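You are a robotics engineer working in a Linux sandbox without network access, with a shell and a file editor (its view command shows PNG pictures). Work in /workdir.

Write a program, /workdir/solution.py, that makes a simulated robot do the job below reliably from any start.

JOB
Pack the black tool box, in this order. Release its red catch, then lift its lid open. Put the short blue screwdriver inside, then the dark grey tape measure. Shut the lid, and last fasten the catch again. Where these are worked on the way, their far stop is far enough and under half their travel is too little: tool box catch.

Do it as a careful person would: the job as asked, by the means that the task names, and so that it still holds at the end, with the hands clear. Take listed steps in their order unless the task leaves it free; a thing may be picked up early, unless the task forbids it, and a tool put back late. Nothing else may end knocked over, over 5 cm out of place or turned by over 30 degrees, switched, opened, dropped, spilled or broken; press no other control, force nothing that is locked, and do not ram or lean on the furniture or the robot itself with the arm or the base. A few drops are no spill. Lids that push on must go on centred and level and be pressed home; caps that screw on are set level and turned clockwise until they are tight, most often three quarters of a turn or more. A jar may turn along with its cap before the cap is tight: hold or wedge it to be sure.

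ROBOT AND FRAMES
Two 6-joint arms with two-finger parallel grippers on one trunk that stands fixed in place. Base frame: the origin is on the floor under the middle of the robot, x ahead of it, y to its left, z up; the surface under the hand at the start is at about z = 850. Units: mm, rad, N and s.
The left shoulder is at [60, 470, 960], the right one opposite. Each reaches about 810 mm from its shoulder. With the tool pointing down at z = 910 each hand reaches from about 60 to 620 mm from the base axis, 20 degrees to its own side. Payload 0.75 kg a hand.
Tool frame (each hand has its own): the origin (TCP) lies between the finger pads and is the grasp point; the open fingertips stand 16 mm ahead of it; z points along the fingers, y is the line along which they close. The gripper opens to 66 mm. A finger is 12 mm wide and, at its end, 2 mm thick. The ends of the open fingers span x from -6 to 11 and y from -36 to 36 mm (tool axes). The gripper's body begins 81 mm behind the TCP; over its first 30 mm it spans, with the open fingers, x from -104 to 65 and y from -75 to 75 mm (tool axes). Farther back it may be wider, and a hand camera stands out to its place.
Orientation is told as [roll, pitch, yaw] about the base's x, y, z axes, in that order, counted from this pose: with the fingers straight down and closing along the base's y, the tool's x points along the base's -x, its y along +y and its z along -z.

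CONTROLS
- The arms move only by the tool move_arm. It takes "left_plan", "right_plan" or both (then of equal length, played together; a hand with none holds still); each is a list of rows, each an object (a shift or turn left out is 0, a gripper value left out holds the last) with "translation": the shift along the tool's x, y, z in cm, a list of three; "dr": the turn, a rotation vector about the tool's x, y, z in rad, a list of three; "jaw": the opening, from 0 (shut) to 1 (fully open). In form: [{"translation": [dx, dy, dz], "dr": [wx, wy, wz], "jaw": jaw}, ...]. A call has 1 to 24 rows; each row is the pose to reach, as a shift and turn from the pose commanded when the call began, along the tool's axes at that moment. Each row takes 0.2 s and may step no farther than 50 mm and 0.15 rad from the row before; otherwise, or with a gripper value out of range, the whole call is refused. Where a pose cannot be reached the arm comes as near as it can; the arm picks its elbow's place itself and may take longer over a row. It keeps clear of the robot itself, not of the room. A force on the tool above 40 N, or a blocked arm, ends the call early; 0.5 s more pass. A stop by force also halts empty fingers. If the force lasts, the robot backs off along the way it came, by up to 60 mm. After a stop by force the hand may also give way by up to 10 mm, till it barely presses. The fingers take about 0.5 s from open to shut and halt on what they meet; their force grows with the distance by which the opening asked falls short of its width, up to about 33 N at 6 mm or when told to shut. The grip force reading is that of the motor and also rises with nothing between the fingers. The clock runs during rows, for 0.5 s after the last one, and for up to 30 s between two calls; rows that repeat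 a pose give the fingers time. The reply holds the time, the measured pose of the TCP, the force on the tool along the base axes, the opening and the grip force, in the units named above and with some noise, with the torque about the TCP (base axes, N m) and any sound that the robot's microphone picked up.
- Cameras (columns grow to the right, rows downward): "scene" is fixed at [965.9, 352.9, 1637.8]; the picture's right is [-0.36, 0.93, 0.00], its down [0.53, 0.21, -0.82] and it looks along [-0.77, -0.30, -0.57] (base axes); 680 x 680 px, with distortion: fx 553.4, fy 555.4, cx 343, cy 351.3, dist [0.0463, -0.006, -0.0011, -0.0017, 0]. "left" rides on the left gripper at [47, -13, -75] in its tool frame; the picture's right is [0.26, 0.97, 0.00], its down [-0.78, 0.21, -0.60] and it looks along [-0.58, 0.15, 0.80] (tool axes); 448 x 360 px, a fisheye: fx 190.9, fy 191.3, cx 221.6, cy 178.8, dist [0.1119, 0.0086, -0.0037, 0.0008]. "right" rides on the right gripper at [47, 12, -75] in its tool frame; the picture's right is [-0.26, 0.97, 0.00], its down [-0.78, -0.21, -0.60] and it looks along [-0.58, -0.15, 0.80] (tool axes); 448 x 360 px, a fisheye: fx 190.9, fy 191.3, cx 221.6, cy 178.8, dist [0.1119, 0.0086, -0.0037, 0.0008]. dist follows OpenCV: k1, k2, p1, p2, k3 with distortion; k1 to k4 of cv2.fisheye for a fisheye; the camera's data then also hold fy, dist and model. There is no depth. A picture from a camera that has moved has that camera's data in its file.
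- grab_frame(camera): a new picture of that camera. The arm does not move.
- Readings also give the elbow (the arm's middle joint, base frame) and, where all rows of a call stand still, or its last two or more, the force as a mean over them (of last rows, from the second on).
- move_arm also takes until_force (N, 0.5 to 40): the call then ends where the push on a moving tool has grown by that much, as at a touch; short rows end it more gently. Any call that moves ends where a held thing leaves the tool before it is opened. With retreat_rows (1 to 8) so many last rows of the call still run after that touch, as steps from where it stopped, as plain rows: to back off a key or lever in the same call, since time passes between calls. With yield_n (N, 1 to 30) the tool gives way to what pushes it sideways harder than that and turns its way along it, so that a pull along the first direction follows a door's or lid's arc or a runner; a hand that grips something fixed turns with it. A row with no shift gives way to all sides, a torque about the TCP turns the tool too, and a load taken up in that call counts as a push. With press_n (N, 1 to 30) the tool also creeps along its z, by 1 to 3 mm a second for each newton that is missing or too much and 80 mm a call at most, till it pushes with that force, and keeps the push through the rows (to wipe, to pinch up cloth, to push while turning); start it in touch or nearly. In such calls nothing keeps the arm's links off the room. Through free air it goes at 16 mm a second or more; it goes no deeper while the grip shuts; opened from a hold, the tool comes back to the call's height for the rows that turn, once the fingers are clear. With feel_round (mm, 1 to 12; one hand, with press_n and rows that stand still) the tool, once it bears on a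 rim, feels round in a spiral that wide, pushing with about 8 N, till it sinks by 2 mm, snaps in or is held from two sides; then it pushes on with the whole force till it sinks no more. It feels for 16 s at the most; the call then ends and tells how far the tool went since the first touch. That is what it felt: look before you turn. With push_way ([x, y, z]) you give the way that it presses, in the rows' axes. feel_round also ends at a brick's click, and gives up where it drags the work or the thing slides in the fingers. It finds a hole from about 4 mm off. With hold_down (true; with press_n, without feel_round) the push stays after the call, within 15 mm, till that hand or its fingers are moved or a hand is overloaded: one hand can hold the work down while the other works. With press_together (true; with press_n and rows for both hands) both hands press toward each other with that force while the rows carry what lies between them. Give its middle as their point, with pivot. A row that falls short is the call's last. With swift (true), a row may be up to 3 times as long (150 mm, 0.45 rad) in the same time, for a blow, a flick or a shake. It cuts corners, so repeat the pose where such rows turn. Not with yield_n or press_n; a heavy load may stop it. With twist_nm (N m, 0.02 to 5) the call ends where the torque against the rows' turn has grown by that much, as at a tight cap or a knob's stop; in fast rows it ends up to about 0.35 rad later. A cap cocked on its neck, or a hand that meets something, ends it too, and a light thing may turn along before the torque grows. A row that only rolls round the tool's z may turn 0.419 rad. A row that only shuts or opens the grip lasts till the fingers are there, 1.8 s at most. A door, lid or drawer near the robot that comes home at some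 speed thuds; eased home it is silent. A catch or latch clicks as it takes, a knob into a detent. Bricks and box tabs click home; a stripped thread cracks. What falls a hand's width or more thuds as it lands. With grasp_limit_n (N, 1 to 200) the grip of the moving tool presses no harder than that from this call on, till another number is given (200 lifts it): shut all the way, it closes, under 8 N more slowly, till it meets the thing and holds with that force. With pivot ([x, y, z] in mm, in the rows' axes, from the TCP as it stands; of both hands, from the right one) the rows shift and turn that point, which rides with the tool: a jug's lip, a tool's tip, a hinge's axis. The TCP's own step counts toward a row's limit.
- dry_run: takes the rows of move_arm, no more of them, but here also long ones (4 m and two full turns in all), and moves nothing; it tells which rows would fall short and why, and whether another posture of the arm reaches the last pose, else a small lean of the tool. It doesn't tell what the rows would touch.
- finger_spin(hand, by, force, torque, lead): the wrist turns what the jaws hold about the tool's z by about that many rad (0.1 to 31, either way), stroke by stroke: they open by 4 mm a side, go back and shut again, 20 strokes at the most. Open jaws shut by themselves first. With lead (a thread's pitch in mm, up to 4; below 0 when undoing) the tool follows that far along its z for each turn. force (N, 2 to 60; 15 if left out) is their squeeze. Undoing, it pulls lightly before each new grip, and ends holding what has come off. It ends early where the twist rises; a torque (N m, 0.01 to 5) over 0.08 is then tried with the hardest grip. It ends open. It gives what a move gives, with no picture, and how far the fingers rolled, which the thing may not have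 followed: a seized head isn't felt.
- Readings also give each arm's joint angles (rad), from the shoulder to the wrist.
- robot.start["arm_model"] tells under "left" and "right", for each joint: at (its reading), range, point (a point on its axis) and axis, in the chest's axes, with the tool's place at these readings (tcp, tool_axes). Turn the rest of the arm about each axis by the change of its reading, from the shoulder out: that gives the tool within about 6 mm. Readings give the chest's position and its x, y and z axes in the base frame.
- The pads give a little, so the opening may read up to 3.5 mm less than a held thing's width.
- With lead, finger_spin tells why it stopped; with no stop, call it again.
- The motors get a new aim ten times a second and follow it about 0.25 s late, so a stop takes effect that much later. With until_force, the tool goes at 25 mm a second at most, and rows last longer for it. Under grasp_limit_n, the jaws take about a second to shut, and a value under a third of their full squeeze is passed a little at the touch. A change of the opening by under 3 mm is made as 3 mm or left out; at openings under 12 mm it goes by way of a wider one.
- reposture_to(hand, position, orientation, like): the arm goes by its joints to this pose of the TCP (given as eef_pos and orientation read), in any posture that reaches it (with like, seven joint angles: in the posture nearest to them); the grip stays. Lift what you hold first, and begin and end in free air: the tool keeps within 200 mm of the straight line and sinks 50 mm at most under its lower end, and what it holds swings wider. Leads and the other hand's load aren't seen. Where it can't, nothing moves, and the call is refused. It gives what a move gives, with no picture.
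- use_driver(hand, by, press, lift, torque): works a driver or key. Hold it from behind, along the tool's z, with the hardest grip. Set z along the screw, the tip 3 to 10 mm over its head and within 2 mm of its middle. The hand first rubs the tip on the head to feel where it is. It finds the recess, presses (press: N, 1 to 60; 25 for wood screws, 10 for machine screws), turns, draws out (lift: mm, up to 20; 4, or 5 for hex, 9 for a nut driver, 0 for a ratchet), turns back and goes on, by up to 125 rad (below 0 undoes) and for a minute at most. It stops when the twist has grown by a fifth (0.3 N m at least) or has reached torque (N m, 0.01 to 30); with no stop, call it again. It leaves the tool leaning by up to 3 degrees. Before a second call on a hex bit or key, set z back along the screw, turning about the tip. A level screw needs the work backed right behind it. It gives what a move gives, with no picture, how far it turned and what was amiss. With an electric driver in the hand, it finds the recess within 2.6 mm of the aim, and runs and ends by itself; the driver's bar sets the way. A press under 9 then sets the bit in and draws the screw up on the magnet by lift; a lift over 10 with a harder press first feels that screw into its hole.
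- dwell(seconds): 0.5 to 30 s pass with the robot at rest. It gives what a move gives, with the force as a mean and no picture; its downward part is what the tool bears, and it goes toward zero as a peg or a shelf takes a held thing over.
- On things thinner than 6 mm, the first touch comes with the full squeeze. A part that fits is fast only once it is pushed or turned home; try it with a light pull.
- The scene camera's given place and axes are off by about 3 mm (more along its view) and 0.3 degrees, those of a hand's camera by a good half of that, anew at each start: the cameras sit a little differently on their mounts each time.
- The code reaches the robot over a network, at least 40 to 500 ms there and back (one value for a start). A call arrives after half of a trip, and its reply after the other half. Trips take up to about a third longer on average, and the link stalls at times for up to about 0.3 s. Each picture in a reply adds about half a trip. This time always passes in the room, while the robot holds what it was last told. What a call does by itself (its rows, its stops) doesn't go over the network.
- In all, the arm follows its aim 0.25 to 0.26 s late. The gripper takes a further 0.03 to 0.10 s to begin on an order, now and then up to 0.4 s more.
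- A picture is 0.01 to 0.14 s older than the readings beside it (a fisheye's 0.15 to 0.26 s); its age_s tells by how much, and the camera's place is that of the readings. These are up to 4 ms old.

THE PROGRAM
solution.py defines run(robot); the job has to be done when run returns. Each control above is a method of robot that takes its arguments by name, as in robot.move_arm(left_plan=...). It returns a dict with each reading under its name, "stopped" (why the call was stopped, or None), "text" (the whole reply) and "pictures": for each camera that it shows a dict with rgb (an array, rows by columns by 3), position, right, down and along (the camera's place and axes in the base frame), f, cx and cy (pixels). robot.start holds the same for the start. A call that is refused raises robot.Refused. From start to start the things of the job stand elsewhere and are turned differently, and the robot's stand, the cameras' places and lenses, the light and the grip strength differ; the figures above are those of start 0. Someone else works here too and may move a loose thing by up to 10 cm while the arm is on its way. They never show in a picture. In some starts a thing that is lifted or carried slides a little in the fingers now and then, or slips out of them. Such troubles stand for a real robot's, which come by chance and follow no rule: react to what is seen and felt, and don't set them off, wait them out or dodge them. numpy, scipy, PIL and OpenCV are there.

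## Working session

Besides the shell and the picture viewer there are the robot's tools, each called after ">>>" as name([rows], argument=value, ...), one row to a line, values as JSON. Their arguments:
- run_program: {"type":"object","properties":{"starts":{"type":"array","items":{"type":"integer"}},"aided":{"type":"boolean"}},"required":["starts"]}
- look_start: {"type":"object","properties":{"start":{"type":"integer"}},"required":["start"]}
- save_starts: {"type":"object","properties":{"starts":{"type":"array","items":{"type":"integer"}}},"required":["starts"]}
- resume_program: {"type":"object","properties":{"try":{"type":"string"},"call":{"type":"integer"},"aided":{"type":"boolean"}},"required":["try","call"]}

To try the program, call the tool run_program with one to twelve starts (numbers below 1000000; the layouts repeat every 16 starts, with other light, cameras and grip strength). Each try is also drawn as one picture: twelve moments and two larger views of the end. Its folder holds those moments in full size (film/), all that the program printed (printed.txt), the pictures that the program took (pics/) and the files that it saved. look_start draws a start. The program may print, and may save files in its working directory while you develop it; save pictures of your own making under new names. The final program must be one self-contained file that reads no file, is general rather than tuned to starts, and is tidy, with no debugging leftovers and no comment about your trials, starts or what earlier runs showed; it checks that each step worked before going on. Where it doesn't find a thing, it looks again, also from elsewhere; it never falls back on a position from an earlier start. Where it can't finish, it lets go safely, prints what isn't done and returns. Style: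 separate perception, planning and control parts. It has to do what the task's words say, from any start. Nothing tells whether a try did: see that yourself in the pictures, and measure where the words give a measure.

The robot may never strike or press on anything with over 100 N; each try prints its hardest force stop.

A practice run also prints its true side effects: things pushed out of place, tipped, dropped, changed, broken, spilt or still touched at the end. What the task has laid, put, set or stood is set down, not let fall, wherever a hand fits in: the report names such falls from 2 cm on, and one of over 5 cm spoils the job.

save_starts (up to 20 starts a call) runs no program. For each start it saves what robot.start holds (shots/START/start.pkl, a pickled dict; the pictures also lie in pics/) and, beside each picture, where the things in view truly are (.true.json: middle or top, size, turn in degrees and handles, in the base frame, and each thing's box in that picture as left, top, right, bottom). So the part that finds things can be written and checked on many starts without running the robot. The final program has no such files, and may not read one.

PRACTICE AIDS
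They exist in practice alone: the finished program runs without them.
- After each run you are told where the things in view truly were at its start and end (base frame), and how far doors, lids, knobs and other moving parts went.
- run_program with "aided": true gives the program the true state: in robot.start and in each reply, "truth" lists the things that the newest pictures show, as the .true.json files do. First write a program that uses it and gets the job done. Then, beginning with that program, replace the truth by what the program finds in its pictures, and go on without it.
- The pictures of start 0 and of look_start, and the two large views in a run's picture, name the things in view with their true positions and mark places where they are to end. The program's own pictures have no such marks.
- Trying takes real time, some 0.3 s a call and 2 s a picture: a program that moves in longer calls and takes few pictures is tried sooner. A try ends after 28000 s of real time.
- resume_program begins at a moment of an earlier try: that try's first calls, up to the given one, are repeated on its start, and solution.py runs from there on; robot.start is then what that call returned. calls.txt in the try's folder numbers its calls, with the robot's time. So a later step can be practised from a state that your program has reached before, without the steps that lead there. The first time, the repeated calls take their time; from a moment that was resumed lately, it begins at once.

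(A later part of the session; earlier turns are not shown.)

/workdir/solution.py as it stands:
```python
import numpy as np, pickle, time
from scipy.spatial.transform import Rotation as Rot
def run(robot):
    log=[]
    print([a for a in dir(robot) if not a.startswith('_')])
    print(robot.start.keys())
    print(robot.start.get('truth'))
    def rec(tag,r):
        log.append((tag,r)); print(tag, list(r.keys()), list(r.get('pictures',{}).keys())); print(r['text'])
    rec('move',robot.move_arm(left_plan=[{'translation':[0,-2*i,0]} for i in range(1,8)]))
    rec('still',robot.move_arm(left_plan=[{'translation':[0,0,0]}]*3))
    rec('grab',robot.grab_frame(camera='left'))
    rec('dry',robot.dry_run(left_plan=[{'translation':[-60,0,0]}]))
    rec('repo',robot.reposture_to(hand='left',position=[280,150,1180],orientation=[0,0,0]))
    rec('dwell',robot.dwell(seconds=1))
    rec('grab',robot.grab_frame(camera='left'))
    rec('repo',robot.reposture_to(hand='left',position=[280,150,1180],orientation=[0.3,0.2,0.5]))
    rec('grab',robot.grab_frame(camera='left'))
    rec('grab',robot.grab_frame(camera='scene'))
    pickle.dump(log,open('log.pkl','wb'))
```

```bash
mkdir -p /workdir/dev; cd /workdir/dev; cat > lib.py <<'EOF'
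import numpy as np, pickle, time, cv2
from scipy.spatial.transform import Rotation as Rot
def rot(axis, a):
    axis=np.asarray(axis,float); return Rot.from_rotvec(axis/np.linalg.norm(axis)*a).as_matrix()
X,Y,Z=np.eye(3)
DOWN=np.diag([-1.,1.,-1.])
def pose(R,p):
    T=np.eye(4);T[:3,:3]=R;T[:3,3]=p;return T
def read_pose(r,h):
    return pose(Rot.from_euler('xyz',r[h+'_orientation']).as_matrix()@DOWN, r[h+'_eef_pos'])
L1,L2,L3,A0=305.9,300.,200.,0.1966
LO=np.array([-3.054,-1.815,0.035,-3.054,-1.833,-3.054]);HI=np.array([3.054,1.222,3.107,3.054,2.199,3.054])
def sh(h): return np.array([60,470. if h=='left' else -470.,960])
def sg(h):
    s=-1 if h=='left' else 1
    return np.array([s,1,1,s,1,s])
def joints(r,h): return np.array(r[h+'_joint angles'])[[0,1,3,4,5,6]]*sg(h)
def fk(h,q):
    R1=rot(Z,q[0]); e=sh(h)+R1@rot(Y,q[1]+A0)@Z*L1
    R3=R1@rot(Y,q[1]+q[2]); w=e+R3@Z*L2
    R=R3@rot(Z,q[3])@rot(Y,q[4])@rot(Z,q[5])
    return pose(R,w+R@Z*L3),e,w
def ik(h,T):
    R=T[:3,:3]; w=T[:3,3]-L3*R[:,2]-sh(h)
    pan=np.arctan2(w[1],w[0]); r=np.hypot(w[0],w[1]); d=np.linalg.norm(w)
    if d>L1+L2-1: return []
    a=np.arctan2(r,w[2]); up=a-np.arccos((L1**2+d*d-L2**2)/(2*L1*d)); fo=a+np.arccos((L2**2+d*d-L1**2)/(2*L2*d))
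    M=(rot(Z,pan)@rot(Y,fo)).T@R
    out=[]
    for s in (1,-1):
        q5=s*np.arccos(np.clip(M[2,2],-1,1)); q4=np.arctan2(s*M[1,2],s*M[0,2]); q6=np.arctan2(s*M[2,1],-s*M[2,0])
        q=np.array([pan,up-A0,fo-up+A0,q4,q5,q6])
        if np.all(q>LO) and np.all(q<HI): out.append(q)
    return out
def interp(A,B,step=40,turn=0.12):
    rv=Rot.from_matrix(A[:3,:3].T@B[:3,:3]).as_rotvec(); d=B[:3,3]-A[:3,3]
    n=int(max(1,np.ceil(np.linalg.norm(d)/step),np.ceil(np.linalg.norm(rv)/turn)))
    return [pose(A[:3,:3]@Rot.from_rotvec(rv*i/n).as_matrix(),A[:3,3]+d*i/n) for i in range(1,n+1)]
class Ctl:
    def __init__(s,robot):
        s.robot=robot; s.r=robot.start; s.log=[]
    def T(s,h): return read_pose(s.r,h)
    def play(s,h,poses,jaw=None,**kw):
        A=s.T(h)
        for i in range(0,len(poses),24):
            rows=[]
            for P in poses[i:i+24]:
                D=np.linalg.inv(A)@P
                row={'translation':(D[:3,3]/10).tolist(),'dr':Rot.from_matrix(D[:3,:3]).as_rotvec().tolist()}
                if jaw is not None: row['jaw']=float(jaw)
                rows.append(row)
            s.r=s.robot.move_arm(**{h+'_plan':rows},**kw); A=P
            s.log.append(('move',h,P,s.r))
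            if s.r['stopped']: print('STOP',h,s.r['stopped']); return False
        return True
    def go(s,h,*targets,jaw=None,step=40,turn=0.12,hold=1,**kw):
        A=s.T(h);poses=[]
        for B in targets: poses+=interp(A,B,step,turn);A=B
        return s.play(h,poses+[A]*hold,jaw,**kw)
    def goq(s,h,T,jaw=None):
        q0=joints(s.r,h); q1=min(ik(h,T),key=lambda q:np.abs(q-q0).sum())
        n=1
        while True:
            P=[fk(h,q0+(q1-q0)*i/n)[0] for i in range(n+1)]
            if all(len(interp(a,b))==1 for a,b in zip(P,P[1:])): break
            n+=1
        return s.play(h,P[1:]+[P[-1]],jaw)
    def jaw(s,h,j,n=3,**kw): return s.play(h,[s.T(h)]*n,j,**kw)
    def pic(s,c,tag=''):
        g=s.robot.grab_frame(camera=c); s.log.append(('pic',c,tag,g,s.r)); return g['pictures'][c]
    def save(s): pickle.dump((s.robot.start,s.log),open('log.pkl','wb'))
def project(cam,P):
    P=np.asarray(P,float)-cam['position']
    x,y,z=P@cam['right'],P@cam['down'],P@cam['along']; k=cam['dist']
    if cam['model']=='fisheye':
        r=np.hypot(x,y)+1e-9; t=np.arctan2(r,z); t2=t*t
        s=t*(1+t2*(k[0]+t2*(k[1]+t2*(k[2]+t2*k[3]))))/r; a,b=x*s,y*s
    else:
        x,y=x/z,y/z; r2=x*x+y*y; s=1+r2*(k[0]+r2*(k[1]+r2*k[4]))
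        a=x*s+2*k[2]*x*y+k[3]*(r2+2*x*x); b=y*s+k[2]*(r2+2*y*y)+2*k[3]*x*y
    return np.stack([cam['f']*a+cam['cx'],cam['fy']*b+cam['cy']],-1)
def box_frame(truth):
    t={x['name']:x for x in truth}
    c=np.array(t['tool box catch']['pivot']);l=np.array(t['tool box lid']['pivot'])
    u=c-l;u[2]=0;u/=np.linalg.norm(u)
    o=(c+l)/2+2*u;o[2]=850
    return pose(np.stack([u,np.cross(Z,u),Z],1),o)
def ap(T,P): return np.asarray(P,float)@T[:3,:3].T+T[:3,3]
EOF
cat > t.py <<'EOF'
from lib import *
import json
for s in (0,3,6):
    d=pickle.load(open(f'../shots/{s}/start.pkl','rb'))
    for h in ('left','right'):
        T,e,w=fk(h,joints(d,h)); print(np.round(T[:3,3]-read_pose(d,h)[:3,3],1), np.round(ik(h,read_pose(d,h))[0]-joints(d,h),3))
W=[]
for s in (0,6,9,10):
    d=pickle.load(open(f'../shots/{s}/start.pkl','rb')); cam=d['pictures']['scene']
    B=box_frame(json.load(open(f'../shots/{s}/pics/000_scene.true.json'))['things'])
    c=project(cam,ap(B,[0,0,80])); x0,y0=int(c[0]-175),int(c[1]-175); x0=min(max(x0,0),330);y0=min(max(y0,0),330)
    im=cv2.resize(cam['rgb'][y0:y0+350,x0:x0+350],None,fx=2,fy=2,interpolation=cv2.INTER_CUBIC)
    im=(255*(im/255.)**0.7).astype(np.uint8)
    for z in (0,120,140):
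        for u in (-100,100):
            for v in (-200,200):
                p=(project(cam,ap(B,[u,v,z]))-[x0,y0]+.5)*2-.5; cv2.circle(im,tuple(np.round(p).astype(int)),2,(0,255,0),-1)
    for P in ([0,0,184],[0,-55,184],[0,55,184],[124,-16,119],[110,0,89]):
        p=(project(cam,ap(B,P))-[x0,y0]+.5)*2-.5; cv2.circle(im,tuple(np.round(p).astype(int)),2,(255,255,0),-1)
    W.append(im)
cv2.imwrite('../tmp/a.png',np.vstack([np.hstack(W[:2]),np.hstack(W[2:])])[...,::-1])
EOF
python3 t.py
```

```text
[ 0.2 -0.2 -0.5] [ 0.001 -0.001 -0.001 -0.     0.     0.001]
[-0.1  0.4 -0.4] [ 0.    -0.001  0.    -0.002 -0.     0.001]
[ 0.   0.  -0.7] [ 0.    -0.001 -0.002 -0.     0.     0.   ]
[ 0.3  0.3 -0.3] [-0.001 -0.002  0.001  0.    -0.     0.   ]
[-0.2 -0.3 -0.4] [ 0.    -0.001 -0.001  0.001  0.    -0.001]
[ 0.2  0.  -0.1] [-0.    -0.001  0.001  0.    -0.     0.002]
```

View /workdir/tmp/a.png

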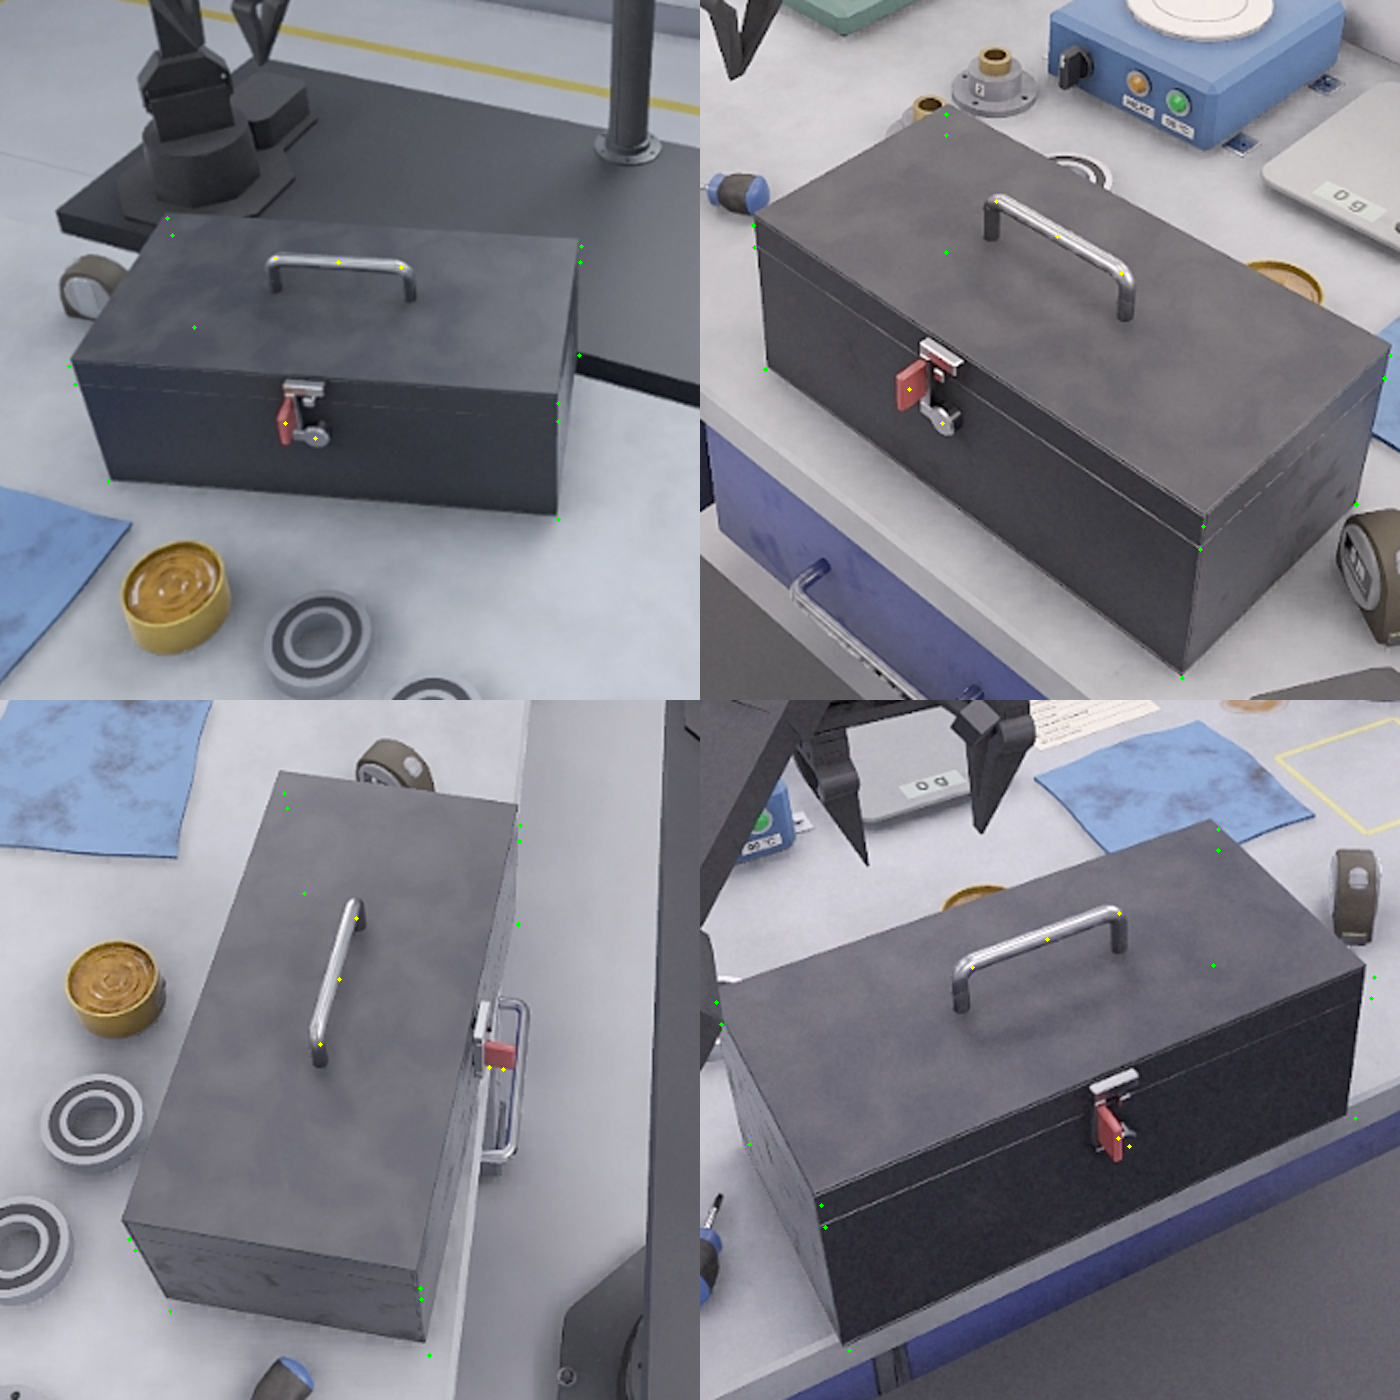

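```bash
cd /workdir/dev; cat > mk.sh <<'EOF'
#!/bin/bash
cat lib.py $1 | grep -v '^from lib import' > ../solution.py
EOF
chmod +x mk.sh; cat > e1.py <<'EOF'
from lib import *
def run(robot):
    c=Ctl(robot); B=box_frame(robot.start['truth'])
    s0=np.sign(B[0,0])
    F=B.copy()
    if s0<0: F[:3,:2]*=-1
    for h,s in (('left',1),('right',-1)):
        c.goq(h,pose(DOWN,[300,s*470,1170]))
    c.pic('scene','clear')
    for h,s in (('left',1),('right',-1)):
        for (x,y,z,rx,ry,rz) in [(0,260,290,0,0,-60),(-60,180,300,0,0,-30),(-110,60,260,0,0,0),(-130,30,230,-30,-20,0),(-130,30,230,-30,-30,-45),(0,40,250,-50,0,-90),(0,100,240,-20,0,-90),(60,120,280,-20,-10,-45),(0,200,260,-70,0,-90),(0,280,200,0,0,-90)]:
            R=rot(X,np.radians(rx*s))@rot(Y,np.radians(ry))@rot(Z,np.radians(rz*s))@DOWN
            T=F@pose(R,[x,s*y,z])
            if not ik(h,T): print('no ik',h,x,y,z); continue
            c.goq(h,T); c.pic(h,'v')
            print(h,np.round(c.T(h)[:3,3]-T[:3,3],1),np.round(np.degrees(joints(c.r,h))),c.r[h+'_ft_force'])
        c.goq(h,pose(DOWN,[300,s*470,1170]))
    c.save()
EOF
./mk.sh e1.py
```

```text
(no output)
```

>>> run_program(starts=[3,12,22], aided=true)

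```text
start 3: the program ran to its end; ended at 73 s after 45 calls; force stops 0; side effects: none; picture: runs/003_start3/film.png
truly, at the start (base frame, mm): tool box catch middle [258.0, 22.0, 961.0], turned to 0.0 degrees (shut 0.0, open 70.0); tool box lid middle [368.0, 6.0, 996.0], turned to -0.0 degrees (shut 0.0, open 105.0); stubby screwdriver middle [368.0, 417.0, 866.0], turned 153.0 degrees; tool box middle [372.0, 6.0, 912.0], turned -4.0 degrees; tape measure middle [406.0, -397.0, 883.0], turned 77.0 degrees; bronze bush of cover one middle [620.0, 322.0, 884.0], slid to 0.0 (shut 0.0, open 14.0)
truly, at the end (base frame, mm): tool box catch middle [258.0, 22.0, 961.0], turned to 0.0 degrees (shut 0.0, open 70.0); tool box lid middle [368.0, 6.0, 996.0], turned to -0.0 degrees (shut 0.0, open 105.0); stubby screwdriver middle [368.0, 417.0, 866.0], turned 153.0 degrees; tool box middle [372.0, 6.0, 912.0], turned -4.0 degrees; tape measure middle [406.0, -397.0, 883.0], turned 77.0 degrees; bronze bush of cover one middle [620.0, 322.0, 884.0], slid to 0.0 (shut 0.0, open 14.0)
truly, parts that move: tool box catch turns from 0 (shut) to 70 (open) degrees: 0 at the start, 0 to 0 on the way, 0 at the end; tool box lid turns from 0 (shut) to 105 (open) degrees: -0 at the start, -0 to -0 on the way, -0 at the end; bronze bush of cover one slides from 0 (shut) to 14 (open) mm: 0 at the start, 0 to 0 on the way, 0 at the end; left bench drawer slides from 0 (shut) to 380 (open) mm: 0 at the start, 0 to 0 on the way, 0 at the end; press ram slides from 0 (shut) to 42 (open) mm: -0 at the start, -0 to -0 on the way, -0 at the end; press lever turns from 0 (shut) to 95 (open) degrees: -0 at the start, -0 to -0 on the way, -0 at the end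; bronze bush of cover two slides from 0 (shut) to 14 (open) mm: 0 at the start, 0 to 0 on the way, 0 at the end; right bench drawer slides from 0 (shut) to 380 (open) mm: 0 at the start, 0 to 0 on the way, 0 at the end
left [0.5 3.3 0.7] [-32.   7.  65.   0. 108.  31.] [-12.4, 8.4, -8.4]
left [ 0.  -1.9  0.4] [-48.   8.  62.   0. 110. -13.] [-5.1, 8.1, -6.9]
left [ 2.5  3.  -0.9] [-63.  20.  53.   0. 107. -59.] [-8.8, 17.5, -9.9]
left [  0.1  -6.5 -10.9] [-71.   0.  94.  10.  52. -76.] [6.6, -14.9, 5.0]
left [-1.7  0.3  0.4] [-76.  -3.  99.  27.  50. -47.] [4.0, -13.8, 3.6]
left [-2.7  3.9  9.1] [-40.  11.  81. -46.  61.  67.] [-11.8, 8.3, -7.0]
left [ 1.1 -0.3  1.2] [-43.  16.  66. -16.  86.  50.] [-12.1, 12.5, -9.9]
left [-0.5 -2.   1.2] [-39.  21.  51. -10.  89.   7.] [-16.0, 11.5, -13.0]
left [ 2.6 -1.3 -8.1] [-13.  -0. 107. -73.  76. 102.] [15.2, -3.8, 1.7]
left [-2.8  2.5  8.9] [-29.   1.  89.  -0.  89.  64.] [-10.2, 7.7, -5.3]
right [-0.3 -1.8  0.8] [ 36.   3.  70.  -0. 107. -19.] [-12.2, -10.9, -11.8]
right [ 2.2  2.6 -1.6] [ 52.   8.  62.  -0. 109.  25.] [-10.5, -15.5, -14.2]
right [-0.7  0.4 -0.5] [ 65.  26.  43.  -0. 111.  69.] [-10.7, -24.1, -15.6]
right [  1.4   3.  -14.2] [ 74.   6.  89. -17.  56.  89.] [5.6, 17.9, 4.9]
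right [-1.   0.6  1.4] [ 79.   4.  91. -32.  56.  58.] [4.7, 17.4, 3.4]
right [-3.6 -5.3 13.1] [ 43.   8.  83.  41.  54. -58.] [-9.8, -8.3, -3.5]
right [ 3.6  1.3 -1.8] [ 46.  14.  68.  13.  82. -40.] [-13.9, -14.3, -10.6]
right [-2.9  1.   0.7] [42. 16. 57.  7. 85.  2.] [-16.5, -13.6, -14.4]
right [ 2.3  2.1 -7. ] [  18.   -8.  116.   75.   64. -100.] [15.1, 4.2, 1.8]
right [-1.4 -4.3  6. ] [ 34.  -3.  95.   0.  87. -52.] [-10.4, -7.3, -7.4]

start 12: the program ran to its end; ended at 70 s after 43 calls; force stops 0; side effects: none; picture: runs/003_start12/film.png
truly, at the start (base frame, mm): tool box catch middle [465.0, -96.0, 961.0], turned to 0.0 degrees (shut 0.0, open 70.0); tool box lid middle [354.0, -97.0, 996.0], turned to -0.0 degrees (shut 0.0, open 105.0); stubby screwdriver middle [313.0, 283.0, 866.0], turned -54.0 degrees; tool box middle [350.0, -97.0, 912.0], turned -175.0 degrees; tape measure middle [407.0, -347.0, 883.0], turned -162.0 degrees; press ram middle [720.0, 500.0, 1074.0], slid to -0.0 (shut 0.0, open 42.0); grease tin middle [580.0, -125.0, 869.0], turned -90.0 degrees; press lever middle [741.0, 440.0, 1227.0], turned to -0.0 degrees (shut 0.0, open 95.0)
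truly, at the end (base frame, mm): tool box catch middle [465.0, -96.0, 961.0], turned to 0.0 degrees (shut 0.0, open 70.0); tool box lid middle [354.0, -97.0, 996.0], turned to -0.0 degrees (shut 0.0, open 105.0); stubby screwdriver middle [313.0, 283.0, 866.0], turned -54.0 degrees; tool box middle [350.0, -97.0, 912.0], turned -175.0 degrees; tape measure middle [407.0, -347.0, 883.0], turned -162.0 degrees
truly, parts that move: tool box catch turns from 0 (shut) to 70 (open) degrees: 0 at the start, 0 to 0 on the way, 0 at the end; tool box lid turns from 0 (shut) to 105 (open) degrees: -0 at the start, -0 to -0 on the way, -0 at the end; press ram slides from 0 (shut) to 42 (open) mm: -0 at the start, -0 to -0 on the way, -0 at the end; press lever turns from 0 (shut) to 95 (open) degrees: -0 at the start, -0 to -0 on the way, -0 at the end; bronze bush of cover one slides from 0 (shut) to 14 (open) mm: 0 at the start, 0 to 0 on the way, 0 at the end; right bench drawer slides from 0 (shut) to 380 (open) mm: 0 at the start, 0 to 0 on the way, 0 at the end; heater switch turns from 0 (shut) to 90 (open) degrees: 0 at the start, 0 to 0 on the way, 0 at the end; bronze bush of cover two slides from 0 (shut) to 14 (open) mm: 0 at the start, 0 to 0 on the way, 0 at the end
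left [-7.1  3.2 -3.3] [-50.  12.  59.   1. 109.   6.] [-12.0, 15.3, -11.4]
left [ 2.4 -3.   2.7] [-61.  30.  27.   0. 123. -35.] [-11.4, 22.3, -18.6]
no ik left -110 60 260
left [  2.9  -4.4 -18.7] [-79.  25.  62.  19.  65. -93.] [6.5, -26.0, 6.5]
left [-2.1 -0.1  0.1] [-84.  23.  63.  32.  66. -58.] [4.0, -24.0, 5.9]
left [ 2.6 -0.3 -0.8] [-53.  23.  65. -32.  53.  43.] [11.6, -15.6, 4.9]
left [-2.4  4.9 18.9] [-55.  28.  44. -10.  89.  29.] [-15.5, 22.9, -15.4]
left [-2.2 -2.6 -2.7] [-52.  36.  26.  -3.  97. -13.] [-17.3, 21.1, -15.9]
left [ 2.6 -1.7 -8. ] [-35.  -4. 112. -78.  48.  95.] [12.5, -9.8, 2.2]
left [-1.6  3.6  6.9] [-47.   5.  84.  -0.  89.  38.] [-9.8, 11.7, -8.6]
right [-1.7 -1.7  4.8] [ 20.  -3.  77.  -1. 106. -45.] [-11.0, -5.6, -9.1]
right [ 4.7  3.6 -6.6] [ 37.  -5.  80.  -0. 106.   2.] [11.1, 7.6, 6.7]
right [-4.3 -3.3  5.8] [ 59.  -1.  80.  -1. 100.  54.] [-3.6, -9.5, -4.6]
right [ 1.9  4.  -5.3] [ 65. -18. 113.  -5.  51.  68.] [6.2, 11.6, 5.6]
right [ 0.3  0.1 -1. ] [ 73. -20. 117. -24.  48.  42.] [5.5, 12.5, 4.6]
right [-2.  -2.5  6.6] [ 30.  -1.  96.  50.  68. -78.] [-9.2, -3.6, -1.7]
right [ 0.6 -0.3  0.2] [ 34.   2.  84.  18.  84. -61.] [-10.7, -9.2, -8.6]
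right [-3.1  2.4 -3. ] [ 30.   6.  73.  14.  84. -18.] [-13.1, -6.8, -8.5]
right [ 6.5 -0.1 -5.6] [  -2.   -3.  110.   69.   91. -107.] [14.2, 0.7, 0.6]
right [-0.3  0.3 -2.9] [ 16.  -5.  98.   0.  87. -79.] [0.8, -0.6, -6.8]

start 22: the program ran to its end; ended at 63 s after 41 calls; force stops 0; side effects: none; picture: runs/003_start22/film.png
truly, at the start (base frame, mm): tool box catch middle [309.0, -25.0, 961.0], turned to 0.0 degrees (shut 0.0, open 70.0); tool box lid middle [420.0, -34.0, 996.0], turned to -0.0 degrees (shut 0.0, open 105.0); stubby screwdriver middle [428.0, 357.0, 866.0], turned 111.0 degrees; tool box middle [424.0, -34.0, 912.0], turned 0.0 degrees; tape measure middle [458.0, -289.0, 883.0], turned -124.0 degrees
truly, at the end (base frame, mm): tool box catch middle [309.0, -25.0, 961.0], turned to 0.0 degrees (shut 0.0, open 70.0); tool box lid middle [420.0, -34.0, 996.0], turned to -0.0 degrees (shut 0.0, open 105.0); stubby screwdriver middle [428.0, 357.0, 866.0], turned 111.0 degrees; tool box middle [424.0, -34.0, 912.0], turned 0.0 degrees; tape measure middle [458.0, -289.0, 883.0], turned -124.0 degrees
truly, parts that move: tool box catch turns from 0 (shut) to 70 (open) degrees: 0 at the start, 0 to 0 on the way, 0 at the end; tool box lid turns from 0 (shut) to 105 (open) degrees: -0 at the start, -0 to -0 on the way, -0 at the end; bronze bush of cover one slides from 0 (shut) to 14 (open) mm: 0 at the start, 0 to 0 on the way, 0 at the end; bronze bush of cover two slides from 0 (shut) to 14 (open) mm: 0 at the start, 0 to 0 on the way, 0 at the end; heater switch turns from 0 (shut) to 90 (open) degrees: 0 at the start, 0 to 0 on the way, 0 at the end; right bench drawer slides from 0 (shut) to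 380 (open) mm: 0 at the start, 0 to 0 on the way, 0 at the end; left bench drawer slides from 0 (shut) to 380 (open) mm: 0 at the start, 0 to 0 on the way, 0 at the end; parts scale tare button slides from 0 (shut) to 2 (open) mm: -0 at the start, -0 to -0 on the way, -0 at the end
left [-1.5  1.   2.7] [-34.  20.  46.   0. 114.  25.] [-19.5, 14.1, -18.4]
left [ 2.7  0.7 -0.9] [-47.  25.  37.   0. 118. -16.] [-11.4, 12.6, -11.1]
no ik left -110 60 260
left [  3.4  -5.8 -18. ] [-67.  13.  79.   9.  55. -75.] [9.4, -20.0, 6.1]
left [-1.7 -1.   2.4] [-72.  10.  83.  26.  53. -45.] [6.0, -17.1, 3.4]
left [-5.2  3.8 13.6] [-41.  22.  63. -42.  63.  59.] [-18.4, 13.7, -9.4]
left [3.9 1.3 0.2] [-43.  32.  40. -15.  94.  45.] [-18.5, 16.4, -12.9]
no ik left 60 120 280
left [  3.8  -2.1 -10.3] [-18.   7.  98. -73.  69.  98.] [17.5, -5.4, 2.0]
left [-3.6  0.  10.4] [-32.  11.  76.  -0.  92.  58.] [-14.9, 10.3, -10.3]
right [ 2.3 -1.2 -1.7] [ 26.  12.  59.  -0. 109. -34.] [-7.4, -4.3, -4.4]
right [  1.8   4.4 -10.9] [ 41.  12.  59.  -0. 110.  10.] [6.0, 5.0, -1.4]
right [-3.7 -5.9 10.2] [ 57.  20.  51.  -1. 108.  56.] [-9.5, -17.1, -10.2]
right [  4.2   6.1 -10.5] [63.  1. 94. -7. 51. 71.] [8.1, 15.4, 6.2]
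right [-0.4 -1.   0.4] [ 68.  -3.  99. -24.  48.  41.] [5.7, 11.0, 1.2]
right [-5.4 -5.  10.5] [ 34.  13.  77.  45.  64. -68.] [-16.2, -8.6, -8.8]
right [2.1 0.5 1.7] [ 36.  19.  60.  17.  88. -52.] [-16.9, -13.9, -11.8]
right [-1.7  4.4 -1.5] [33. 25. 45. 11. 91. -8.] [-22.3, -13.0, -17.1]
right [ 4.5  0.8 -7.7] [   8.    4.  102.   72.   78. -102.] [17.4, 2.3, 2.4]
right [-3.4 -2.2  5.6] [ 23.   5.  85.   0.  89. -67.] [-11.0, -6.0, -6.9]
```

```bash
cd /workdir/dev; cat > t.py <<'EOF'
from lib import *
st,log=pickle.load(open('../runs/003_start3/log.pkl','rb'))
B=box_frame(st['truth'])
ims=[]
for e in log:
    if e[0]=='pic' and e[1]!='scene':
        cam=e[3]['pictures'][e[1]]; im=(255*(cam['rgb']/255.)**0.7).astype(np.uint8)
        C=np.array([[100,200],[100,-200],[-100,-200],[-100,200],[100,200]])
        for z in (0,146):
            for a,b in zip(C,C[1:]):
                P=np.c_[np.linspace(a,b,20),np.full(20,z)]
                for p in project(cam,ap(B,P)): cv2.circle(im,tuple(np.round(p).astype(int)),1,(0,255,0) if z else (255,255,0),-1)
        ims.append(im)
ims=[ims[i] for i in (0,1,2,3,4,5,6,7,8,10,13,15)]
cv2.imwrite('../tmp/a.png',np.vstack([np.hstack(ims[i:i+3]) for i in range(0,12,3)])[...,::-1])
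EOF
python3 t.py
```

```text
(no output)
```

View /workdir/tmp/a.png

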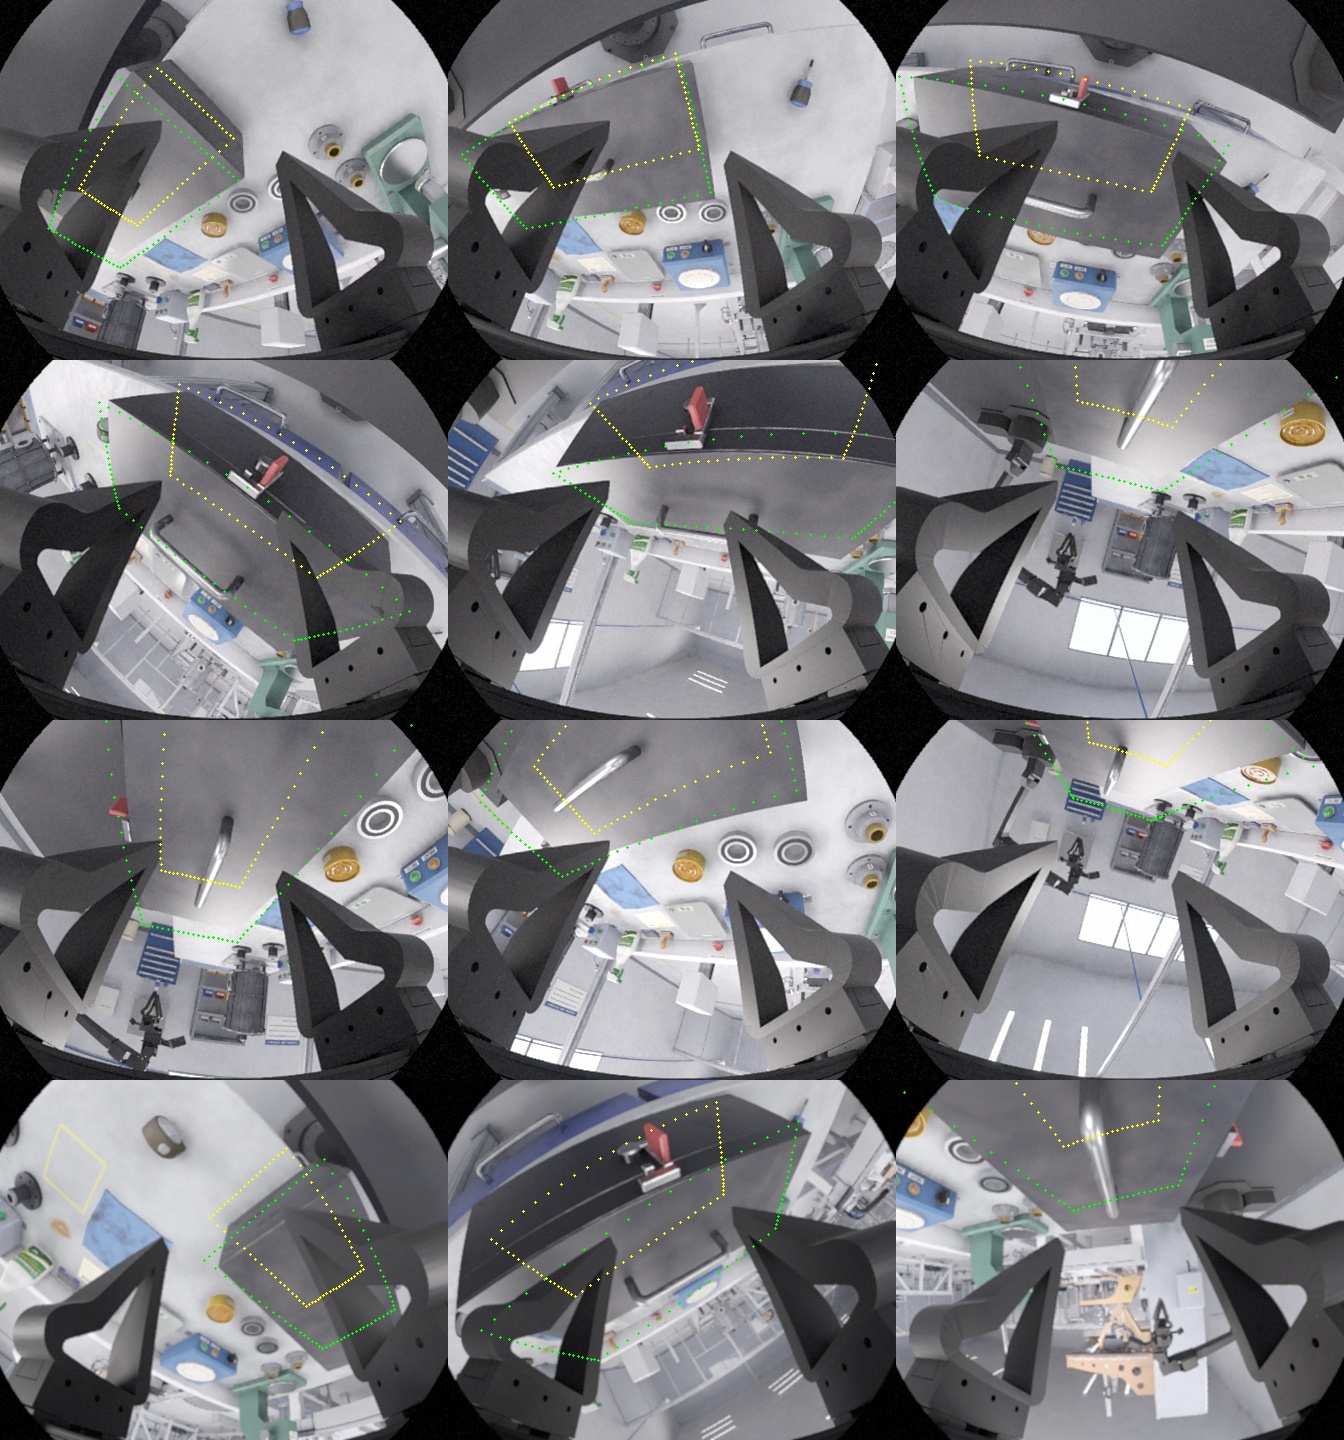

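```bash
cd /workdir/dev; cat > fit.py <<'EOF'
from lib import *
from scipy import ndimage as ndi
def cuboid_edges(lo,hi,T=np.eye(4)):
    out=[];lo=np.array(lo,float);hi=np.array(hi,float);E=np.eye(3)
    for a in range(3):
        b,c=(a+1)%3,(a+2)%3
        for sb in (-1,1):
            for sc in (-1,1):
                p=np.zeros(3);p[b]=(lo if sb<0 else hi)[b];p[c]=(lo if sc<0 else hi)[c]
                out.append((ap(T,p+E[a]*lo[a]),ap(T,p+E[a]*hi[a]),T[:3,:3]@E[b]*sb,T[:3,:3]@E[c]*sc))
    return out
def sample_edges(edges,eye,step=8):
    P=[];D=[]
    for a,b,n1,n2 in edges:
        if max((eye-a)@n1,(eye-a)@n2)<=0: continue
        L=np.linalg.norm(b-a);n=max(2,int(L/step));t=(np.arange(n)+.5)/n
        P.append(a+t[:,None]*(b-a));D.append(np.tile((b-a)/L,(n,1)))
    return np.vstack(P),np.vstack(D)
def usable(cam,name):
    h,w=cam['rgb'].shape[:2];m=np.ones((h,w),np.uint8)
    if name!='scene':
        for poly in ([(0,112),(45,118),(165,110),(167,137),(90,295),(65,325),(0,325)],[(282,141),(269,160),(296,315),(305,345),(448,345),(448,196),(410,198),(372,196)],[(0,305),(120,335),(300,340),(448,315),(448,360),(0,360)]):
            cv2.fillPoly(m,[np.array(poly)],0)
        if name=='right': m=m[:,::-1].copy()
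        yy,xx=np.mgrid[:h,:w]; m[np.hypot(xx-cam['cx'],yy-cam['cy'])>222]=0
    m[:2]=m[-2:]=0;m[:,:2]=m[:,-2:]=0
    return m
def moved(cam,d,centre):
    R=Rot.from_rotvec(d[3:6]).as_matrix(); c=dict(cam)
    c['position']=centre+R@(cam['position']-centre)+d[:3]
    for k in ('right','down','along'): c[k]=R@cam[k]
    return c
def gradients(cam):
    g=np.log(cam['rgb'].astype(np.float32).mean(2)+20)
    return ndi.gaussian_filter(g,1.0,order=(0,1)),ndi.gaussian_filter(g,1.0,order=(1,0))
def samp(im,p): return ndi.map_coordinates(im,[p[...,1],p[...,0]],order=1,cval=0)
def edge_fit(cam,mask,edges,centre,sig,rng=np.random.default_rng(0)):
    gx,gy=gradients(cam); gx*=mask; gy*=mask
    d=np.zeros(6); W=np.diag(1/sig**2)
    for reach,starts,spread in ((45,6000,1.),(12,1500,.2),(5,0,0),(4,0,0)):
        c=moved(cam,d,centre); P,D=sample_edges(edges,c['position'],4)
        p=project(c,P); t=project(c,P+D)-p; ln=np.linalg.norm(t,axis=1); t/=ln[:,None]; n=t[:,::-1]*[1,-1]
        keep=np.diff(np.floor(np.cumsum(ln*4)/4),prepend=0)>0
        if reach<20: keep&=samp(mask,p)>0
        P,p,t,n=P[keep],p[keep],t[keep],n[keep]
        J=np.stack([((project(moved(cam,d+e*sig*.01,centre),P)-p)*n).sum(1)/(s*.01) for e,s in zip(np.eye(6),sig)],1)
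        o=np.arange(-reach,reach+.25,.5); q=p[:,None]+o[None,:,None]*n[:,None]
        ax,ay=samp(gx,q),samp(gy,q); gn=np.abs(ax*n[:,:1]+ay*n[:,1:]); gt=np.abs(ax*t[:,:1]+ay*t[:,1:])
        pk=np.zeros(gn.shape,bool); pk[:,1:-1]=(gn[:,1:-1]>gn[:,:-2])&(gn[:,1:-1]>=gn[:,2:])
        st=np.where(pk&(gn>0.012),gn/(gn+0.03)*np.clip(1-(gt/(gn+1e-6)/.5)**2,0,1),0)
        sub=np.zeros_like(gn); sub[:,1:-1]=.25*(gn[:,2:]-gn[:,:-2])/np.maximum(2*gn[:,1:-1]-gn[:,2:]-gn[:,:-2],1e-9)
        top=np.argsort(-st,1)[:,:8]; ii=np.arange(len(p))[:,None]; S=st[ii,top]; O=(o+sub)[ii,top]
        def table(s):
            v=S[:,:,None]*np.exp(-.5*((O[:,:,None]-o)/s)**2); k=v.argmax(1)
            v=v.max(1); v[:,[0,-1]]=0
            return v,O[ii,k]
        def look(H): return np.clip(np.round((H@J.T+reach)*2).astype(int),0,len(o)-1)
        def score(H,v): return v[ii.T,look(H)].sum(1)-.5*(((H+d)/sig)**2).sum(1)*1.0
        H=np.vstack([np.zeros((1,6)),rng.normal(size=(starts,6))*sig*spread])
        for s,k in ((5,200),(3,100),(2,40),(1.2,10),(1,1)) if starts else ((1.2,1),):
            v,tg=table(min(s,reach/4+.3)); H=H[np.argsort(-score(H,v))[:k]]
            for _ in range(4):
                L=look(H); w=v[ii.T,L]/s**2
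                A=np.einsum('kn,ni,nj->kij',w,J,J,optimize=True)+W
                H=np.linalg.solve(A,((w*tg[ii.T,L])@J-W@d)[...,None])[...,0]
        d=d+H[0]
    hit=v[ii.T,look(H)][0]
    return d,moved(cam,d,centre),np.linalg.inv(A[0]),hit,P
def draw(cam,P,hit=None,scale=1):
    im=(255*(cam['rgb']/255.)**0.7).astype(np.uint8)
    if scale!=1: im=cv2.resize(im,None,fx=scale,fy=scale,interpolation=cv2.INTER_CUBIC)
    for i,p in enumerate(project(cam,P)):
        cv2.circle(im,tuple(np.round((p+.5)*scale-.5).astype(int)),1,(0,255,0) if hit is None or hit[i]>.15 else (255,0,0),-1)
    return im
def sheet(ims,n,name='../tmp/a.png'):
    ims=list(ims)
    while len(ims)%n: ims.append(np.zeros_like(ims[0]))
    cv2.imwrite(name,np.vstack([np.hstack(ims[i:i+n]) for i in range(0,len(ims),n)])[...,::-1])
EOF
cat > t.py <<'EOF'
from fit import *
import sys
sig=np.array([10,10,10,.05,.05,.05])
for top in (144,146,148,150,152):
  tot=0;ims=[]
  for run in ('003_start3','003_start12','003_start22'):
    st,log=pickle.load(open(f'../runs/{run}/log.pkl','rb'))
    B=box_frame(st['truth'])
    E=cuboid_edges([-100,-200,0],[100,200,top],B)
    for e in log:
        if e[0]=='pic' and e[1]!='scene':
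            cam=e[3]['pictures'][e[1]]; T=read_pose(e[4],e[1]); t0=time.time()
            d,c,C,hit,P=edge_fit(cam,usable(cam,e[1]),E,T[:3,3],sig)
            tot+=hit.sum()
            ims.append(draw(c,P,hit))
            if top==148 and run!='003_start22': print(e[1][0],np.round(d[:3]),np.round(np.degrees(d[3:]),1),np.round(np.sqrt(np.diag(C))[:3],1),len(hit),round((hit>.15).mean(),2),round(time.time()-t0,2))
  print(top,tot)
  if top==148: sheet(ims[:20],4)
EOF
python3 t.py
```

```text
144 4914.370366940336
146 4929.378208688062
l [  6.  -9. -10.] [-3.6  1.6  1.9] [2.9 0.7 0.8] 145 0.86 0.11
l [ 3. -1.  3.] [-3.5  3.7  1.8] [0.7 1.4 1.2] 157 0.9 0.11
l [-6.  1.  4.] [-2.9  3.3  1.8] [0.4 2.1 0.6] 207 0.93 0.13
l [-4. -1.  4.] [-2.7  4.8  3.1] [0.4 2.5 0.5] 200 0.92 0.14
l [-6. -0.  2.] [-2.8  4.4  3.2] [0.6 2.4 0.4] 190 0.96 0.14
l [ 3.  1. 13.] [-3.9  3.2  2.8] [3.5 5.2 1.3] 86 0.72 0.09
l [-5. -5.  8.] [-3.7  1.9  3. ] [2.9 6.  0.5] 93 0.82 0.08
l [-4.  0.  8.] [-4.2  2.1  1.9] [3.8 2.6 3.4] 96 0.94 0.07
l [-12.  -0.  -8.] [-3.3  2.2  2.3] [2.9 1.8 0.8] 90 0.6 0.09
l [-1. -5.  2.] [-4.5  1.4  3. ] [3.1 0.7 0.7] 124 0.84 0.07
r [14. -3. -9.] [-7.1 -1.5  2.7] [2.8 1.  0.9] 125 0.86 0.07
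r [10. -5. -0.] [-5.8 -3.1  2.8] [5.1 1.6 5. ] 114 0.9 0.08
r [ 4.  1. -3.] [-5.2 -5.1  2. ] [0.3 1.9 0.6] 203 0.93 0.1
r [ 1.  5. -3.] [-5.8 -8.1  4.4] [0.3 1.8 0.3] 239 0.97 0.11
r [3. 3. 1.] [-4.9 -8.4  4.3] [0.4 2.8 0.7] 158 0.93 0.12
r [ -6.   4. -23.] [-6.6 -6.3  5.3] [1.7 4.  0.4] 91 0.92 0.08
r [  5.  -2. -12.] [-7.  -4.9  4.2] [1.5 3.6 0.3] 97 0.99 0.07
r [ 4. -4.  6.] [-5.3 -1.2  3.7] [6.5 4.6 5.9] 78 0.78 0.08
r [-14.  10. -26.] [-6.5 -3.6  7.4] [2.  0.4 0.3] 110 0.91 0.09
r [ 2. -7.  1.] [-8.5 -4.4  4.7] [2.2 0.6 0.7] 119 0.92 0.07
l [ 5. -1.  0.] [ 1.3 -3.3  1.5] [2.2 0.9 0.9] 132 0.9 0.07
l [ 8. -6.  1.] [ 1.1 -1.8  2.7] [0.7 1.8 1.2] 173 0.9 0.08
l [-5. -8.  3.] [-0.8 -3.3 -0.2] [0.5 2.3 0.4] 205 0.88 0.1
l [-7. -4.  5.] [-1.9 -3.8 -1.2] [0.4 3.  0.7] 165 0.93 0.1
l [-3. -4. -7.] [ 1.6 -2.3  0.5] [2.2 4.3 0.4] 93 0.81 0.07
l [ 2. -3. -1.] [ 1.1 -2.7  1.8] [2.5 5.8 0.4] 99 0.77 0.07
l [ 3. -4. -2.] [ 0.7 -2.6  2.2] [4.3 4.2 4.8] 74 0.96 0.08
l [ -8.  -4. -13.] [ 3.4 -1.1 -0.8] [2.4 0.4 0.4] 107 0.79 0.09
l [ 6. -2. -1.] [ 1.8 -3.5  0.3] [2.  0.5 0.7] 133 0.86 0.08
r [-4.  4.  6.] [ 3.8 -0.3 -0.1] [2.6 0.7 1. ] 137 0.92 0.07
r [-2.  3.  8.] [ 3.9  2.  -0.3] [0.7 1.2 1. ] 156 0.96 0.09
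r [-9.  3.  5.] [ 3.6  2.3 -0.4] [0.4 2.1 0.6] 209 0.98 0.1
r [-6.  2.  9.] [ 2.8  3.5 -1.3] [0.4 2.4 0.4] 195 0.95 0.12
r [-10.  -2.   3.] [ 3.   3.  -0.8] [0.7 2.5 0.5] 180 0.91 0.11
r [ 3. -3. 12.] [ 3.9  0.7 -2.6] [2.1 3.5 0.7] 88 0.95 0.08
r [-3.  2.  9.] [ 4.3  0.8 -1.3] [2.  4.6 0.4] 95 0.96 0.07
r [-5. -0.  8.] [ 4.3  0.1 -0.8] [3.4 2.1 2.8] 95 0.97 0.07
r [ 6. -3. 10.] [ 3.2 -0.8 -3.5] [3.3 6.9 1.1] 74 0.8 0.09
r [-3.  3.  2.] [ 4.3 -0.3 -1.3] [2.4 0.5 0.6] 120 0.93 0.08
148 4990.250850052573
150 4944.1884785536095
152 5000.254210331242
```

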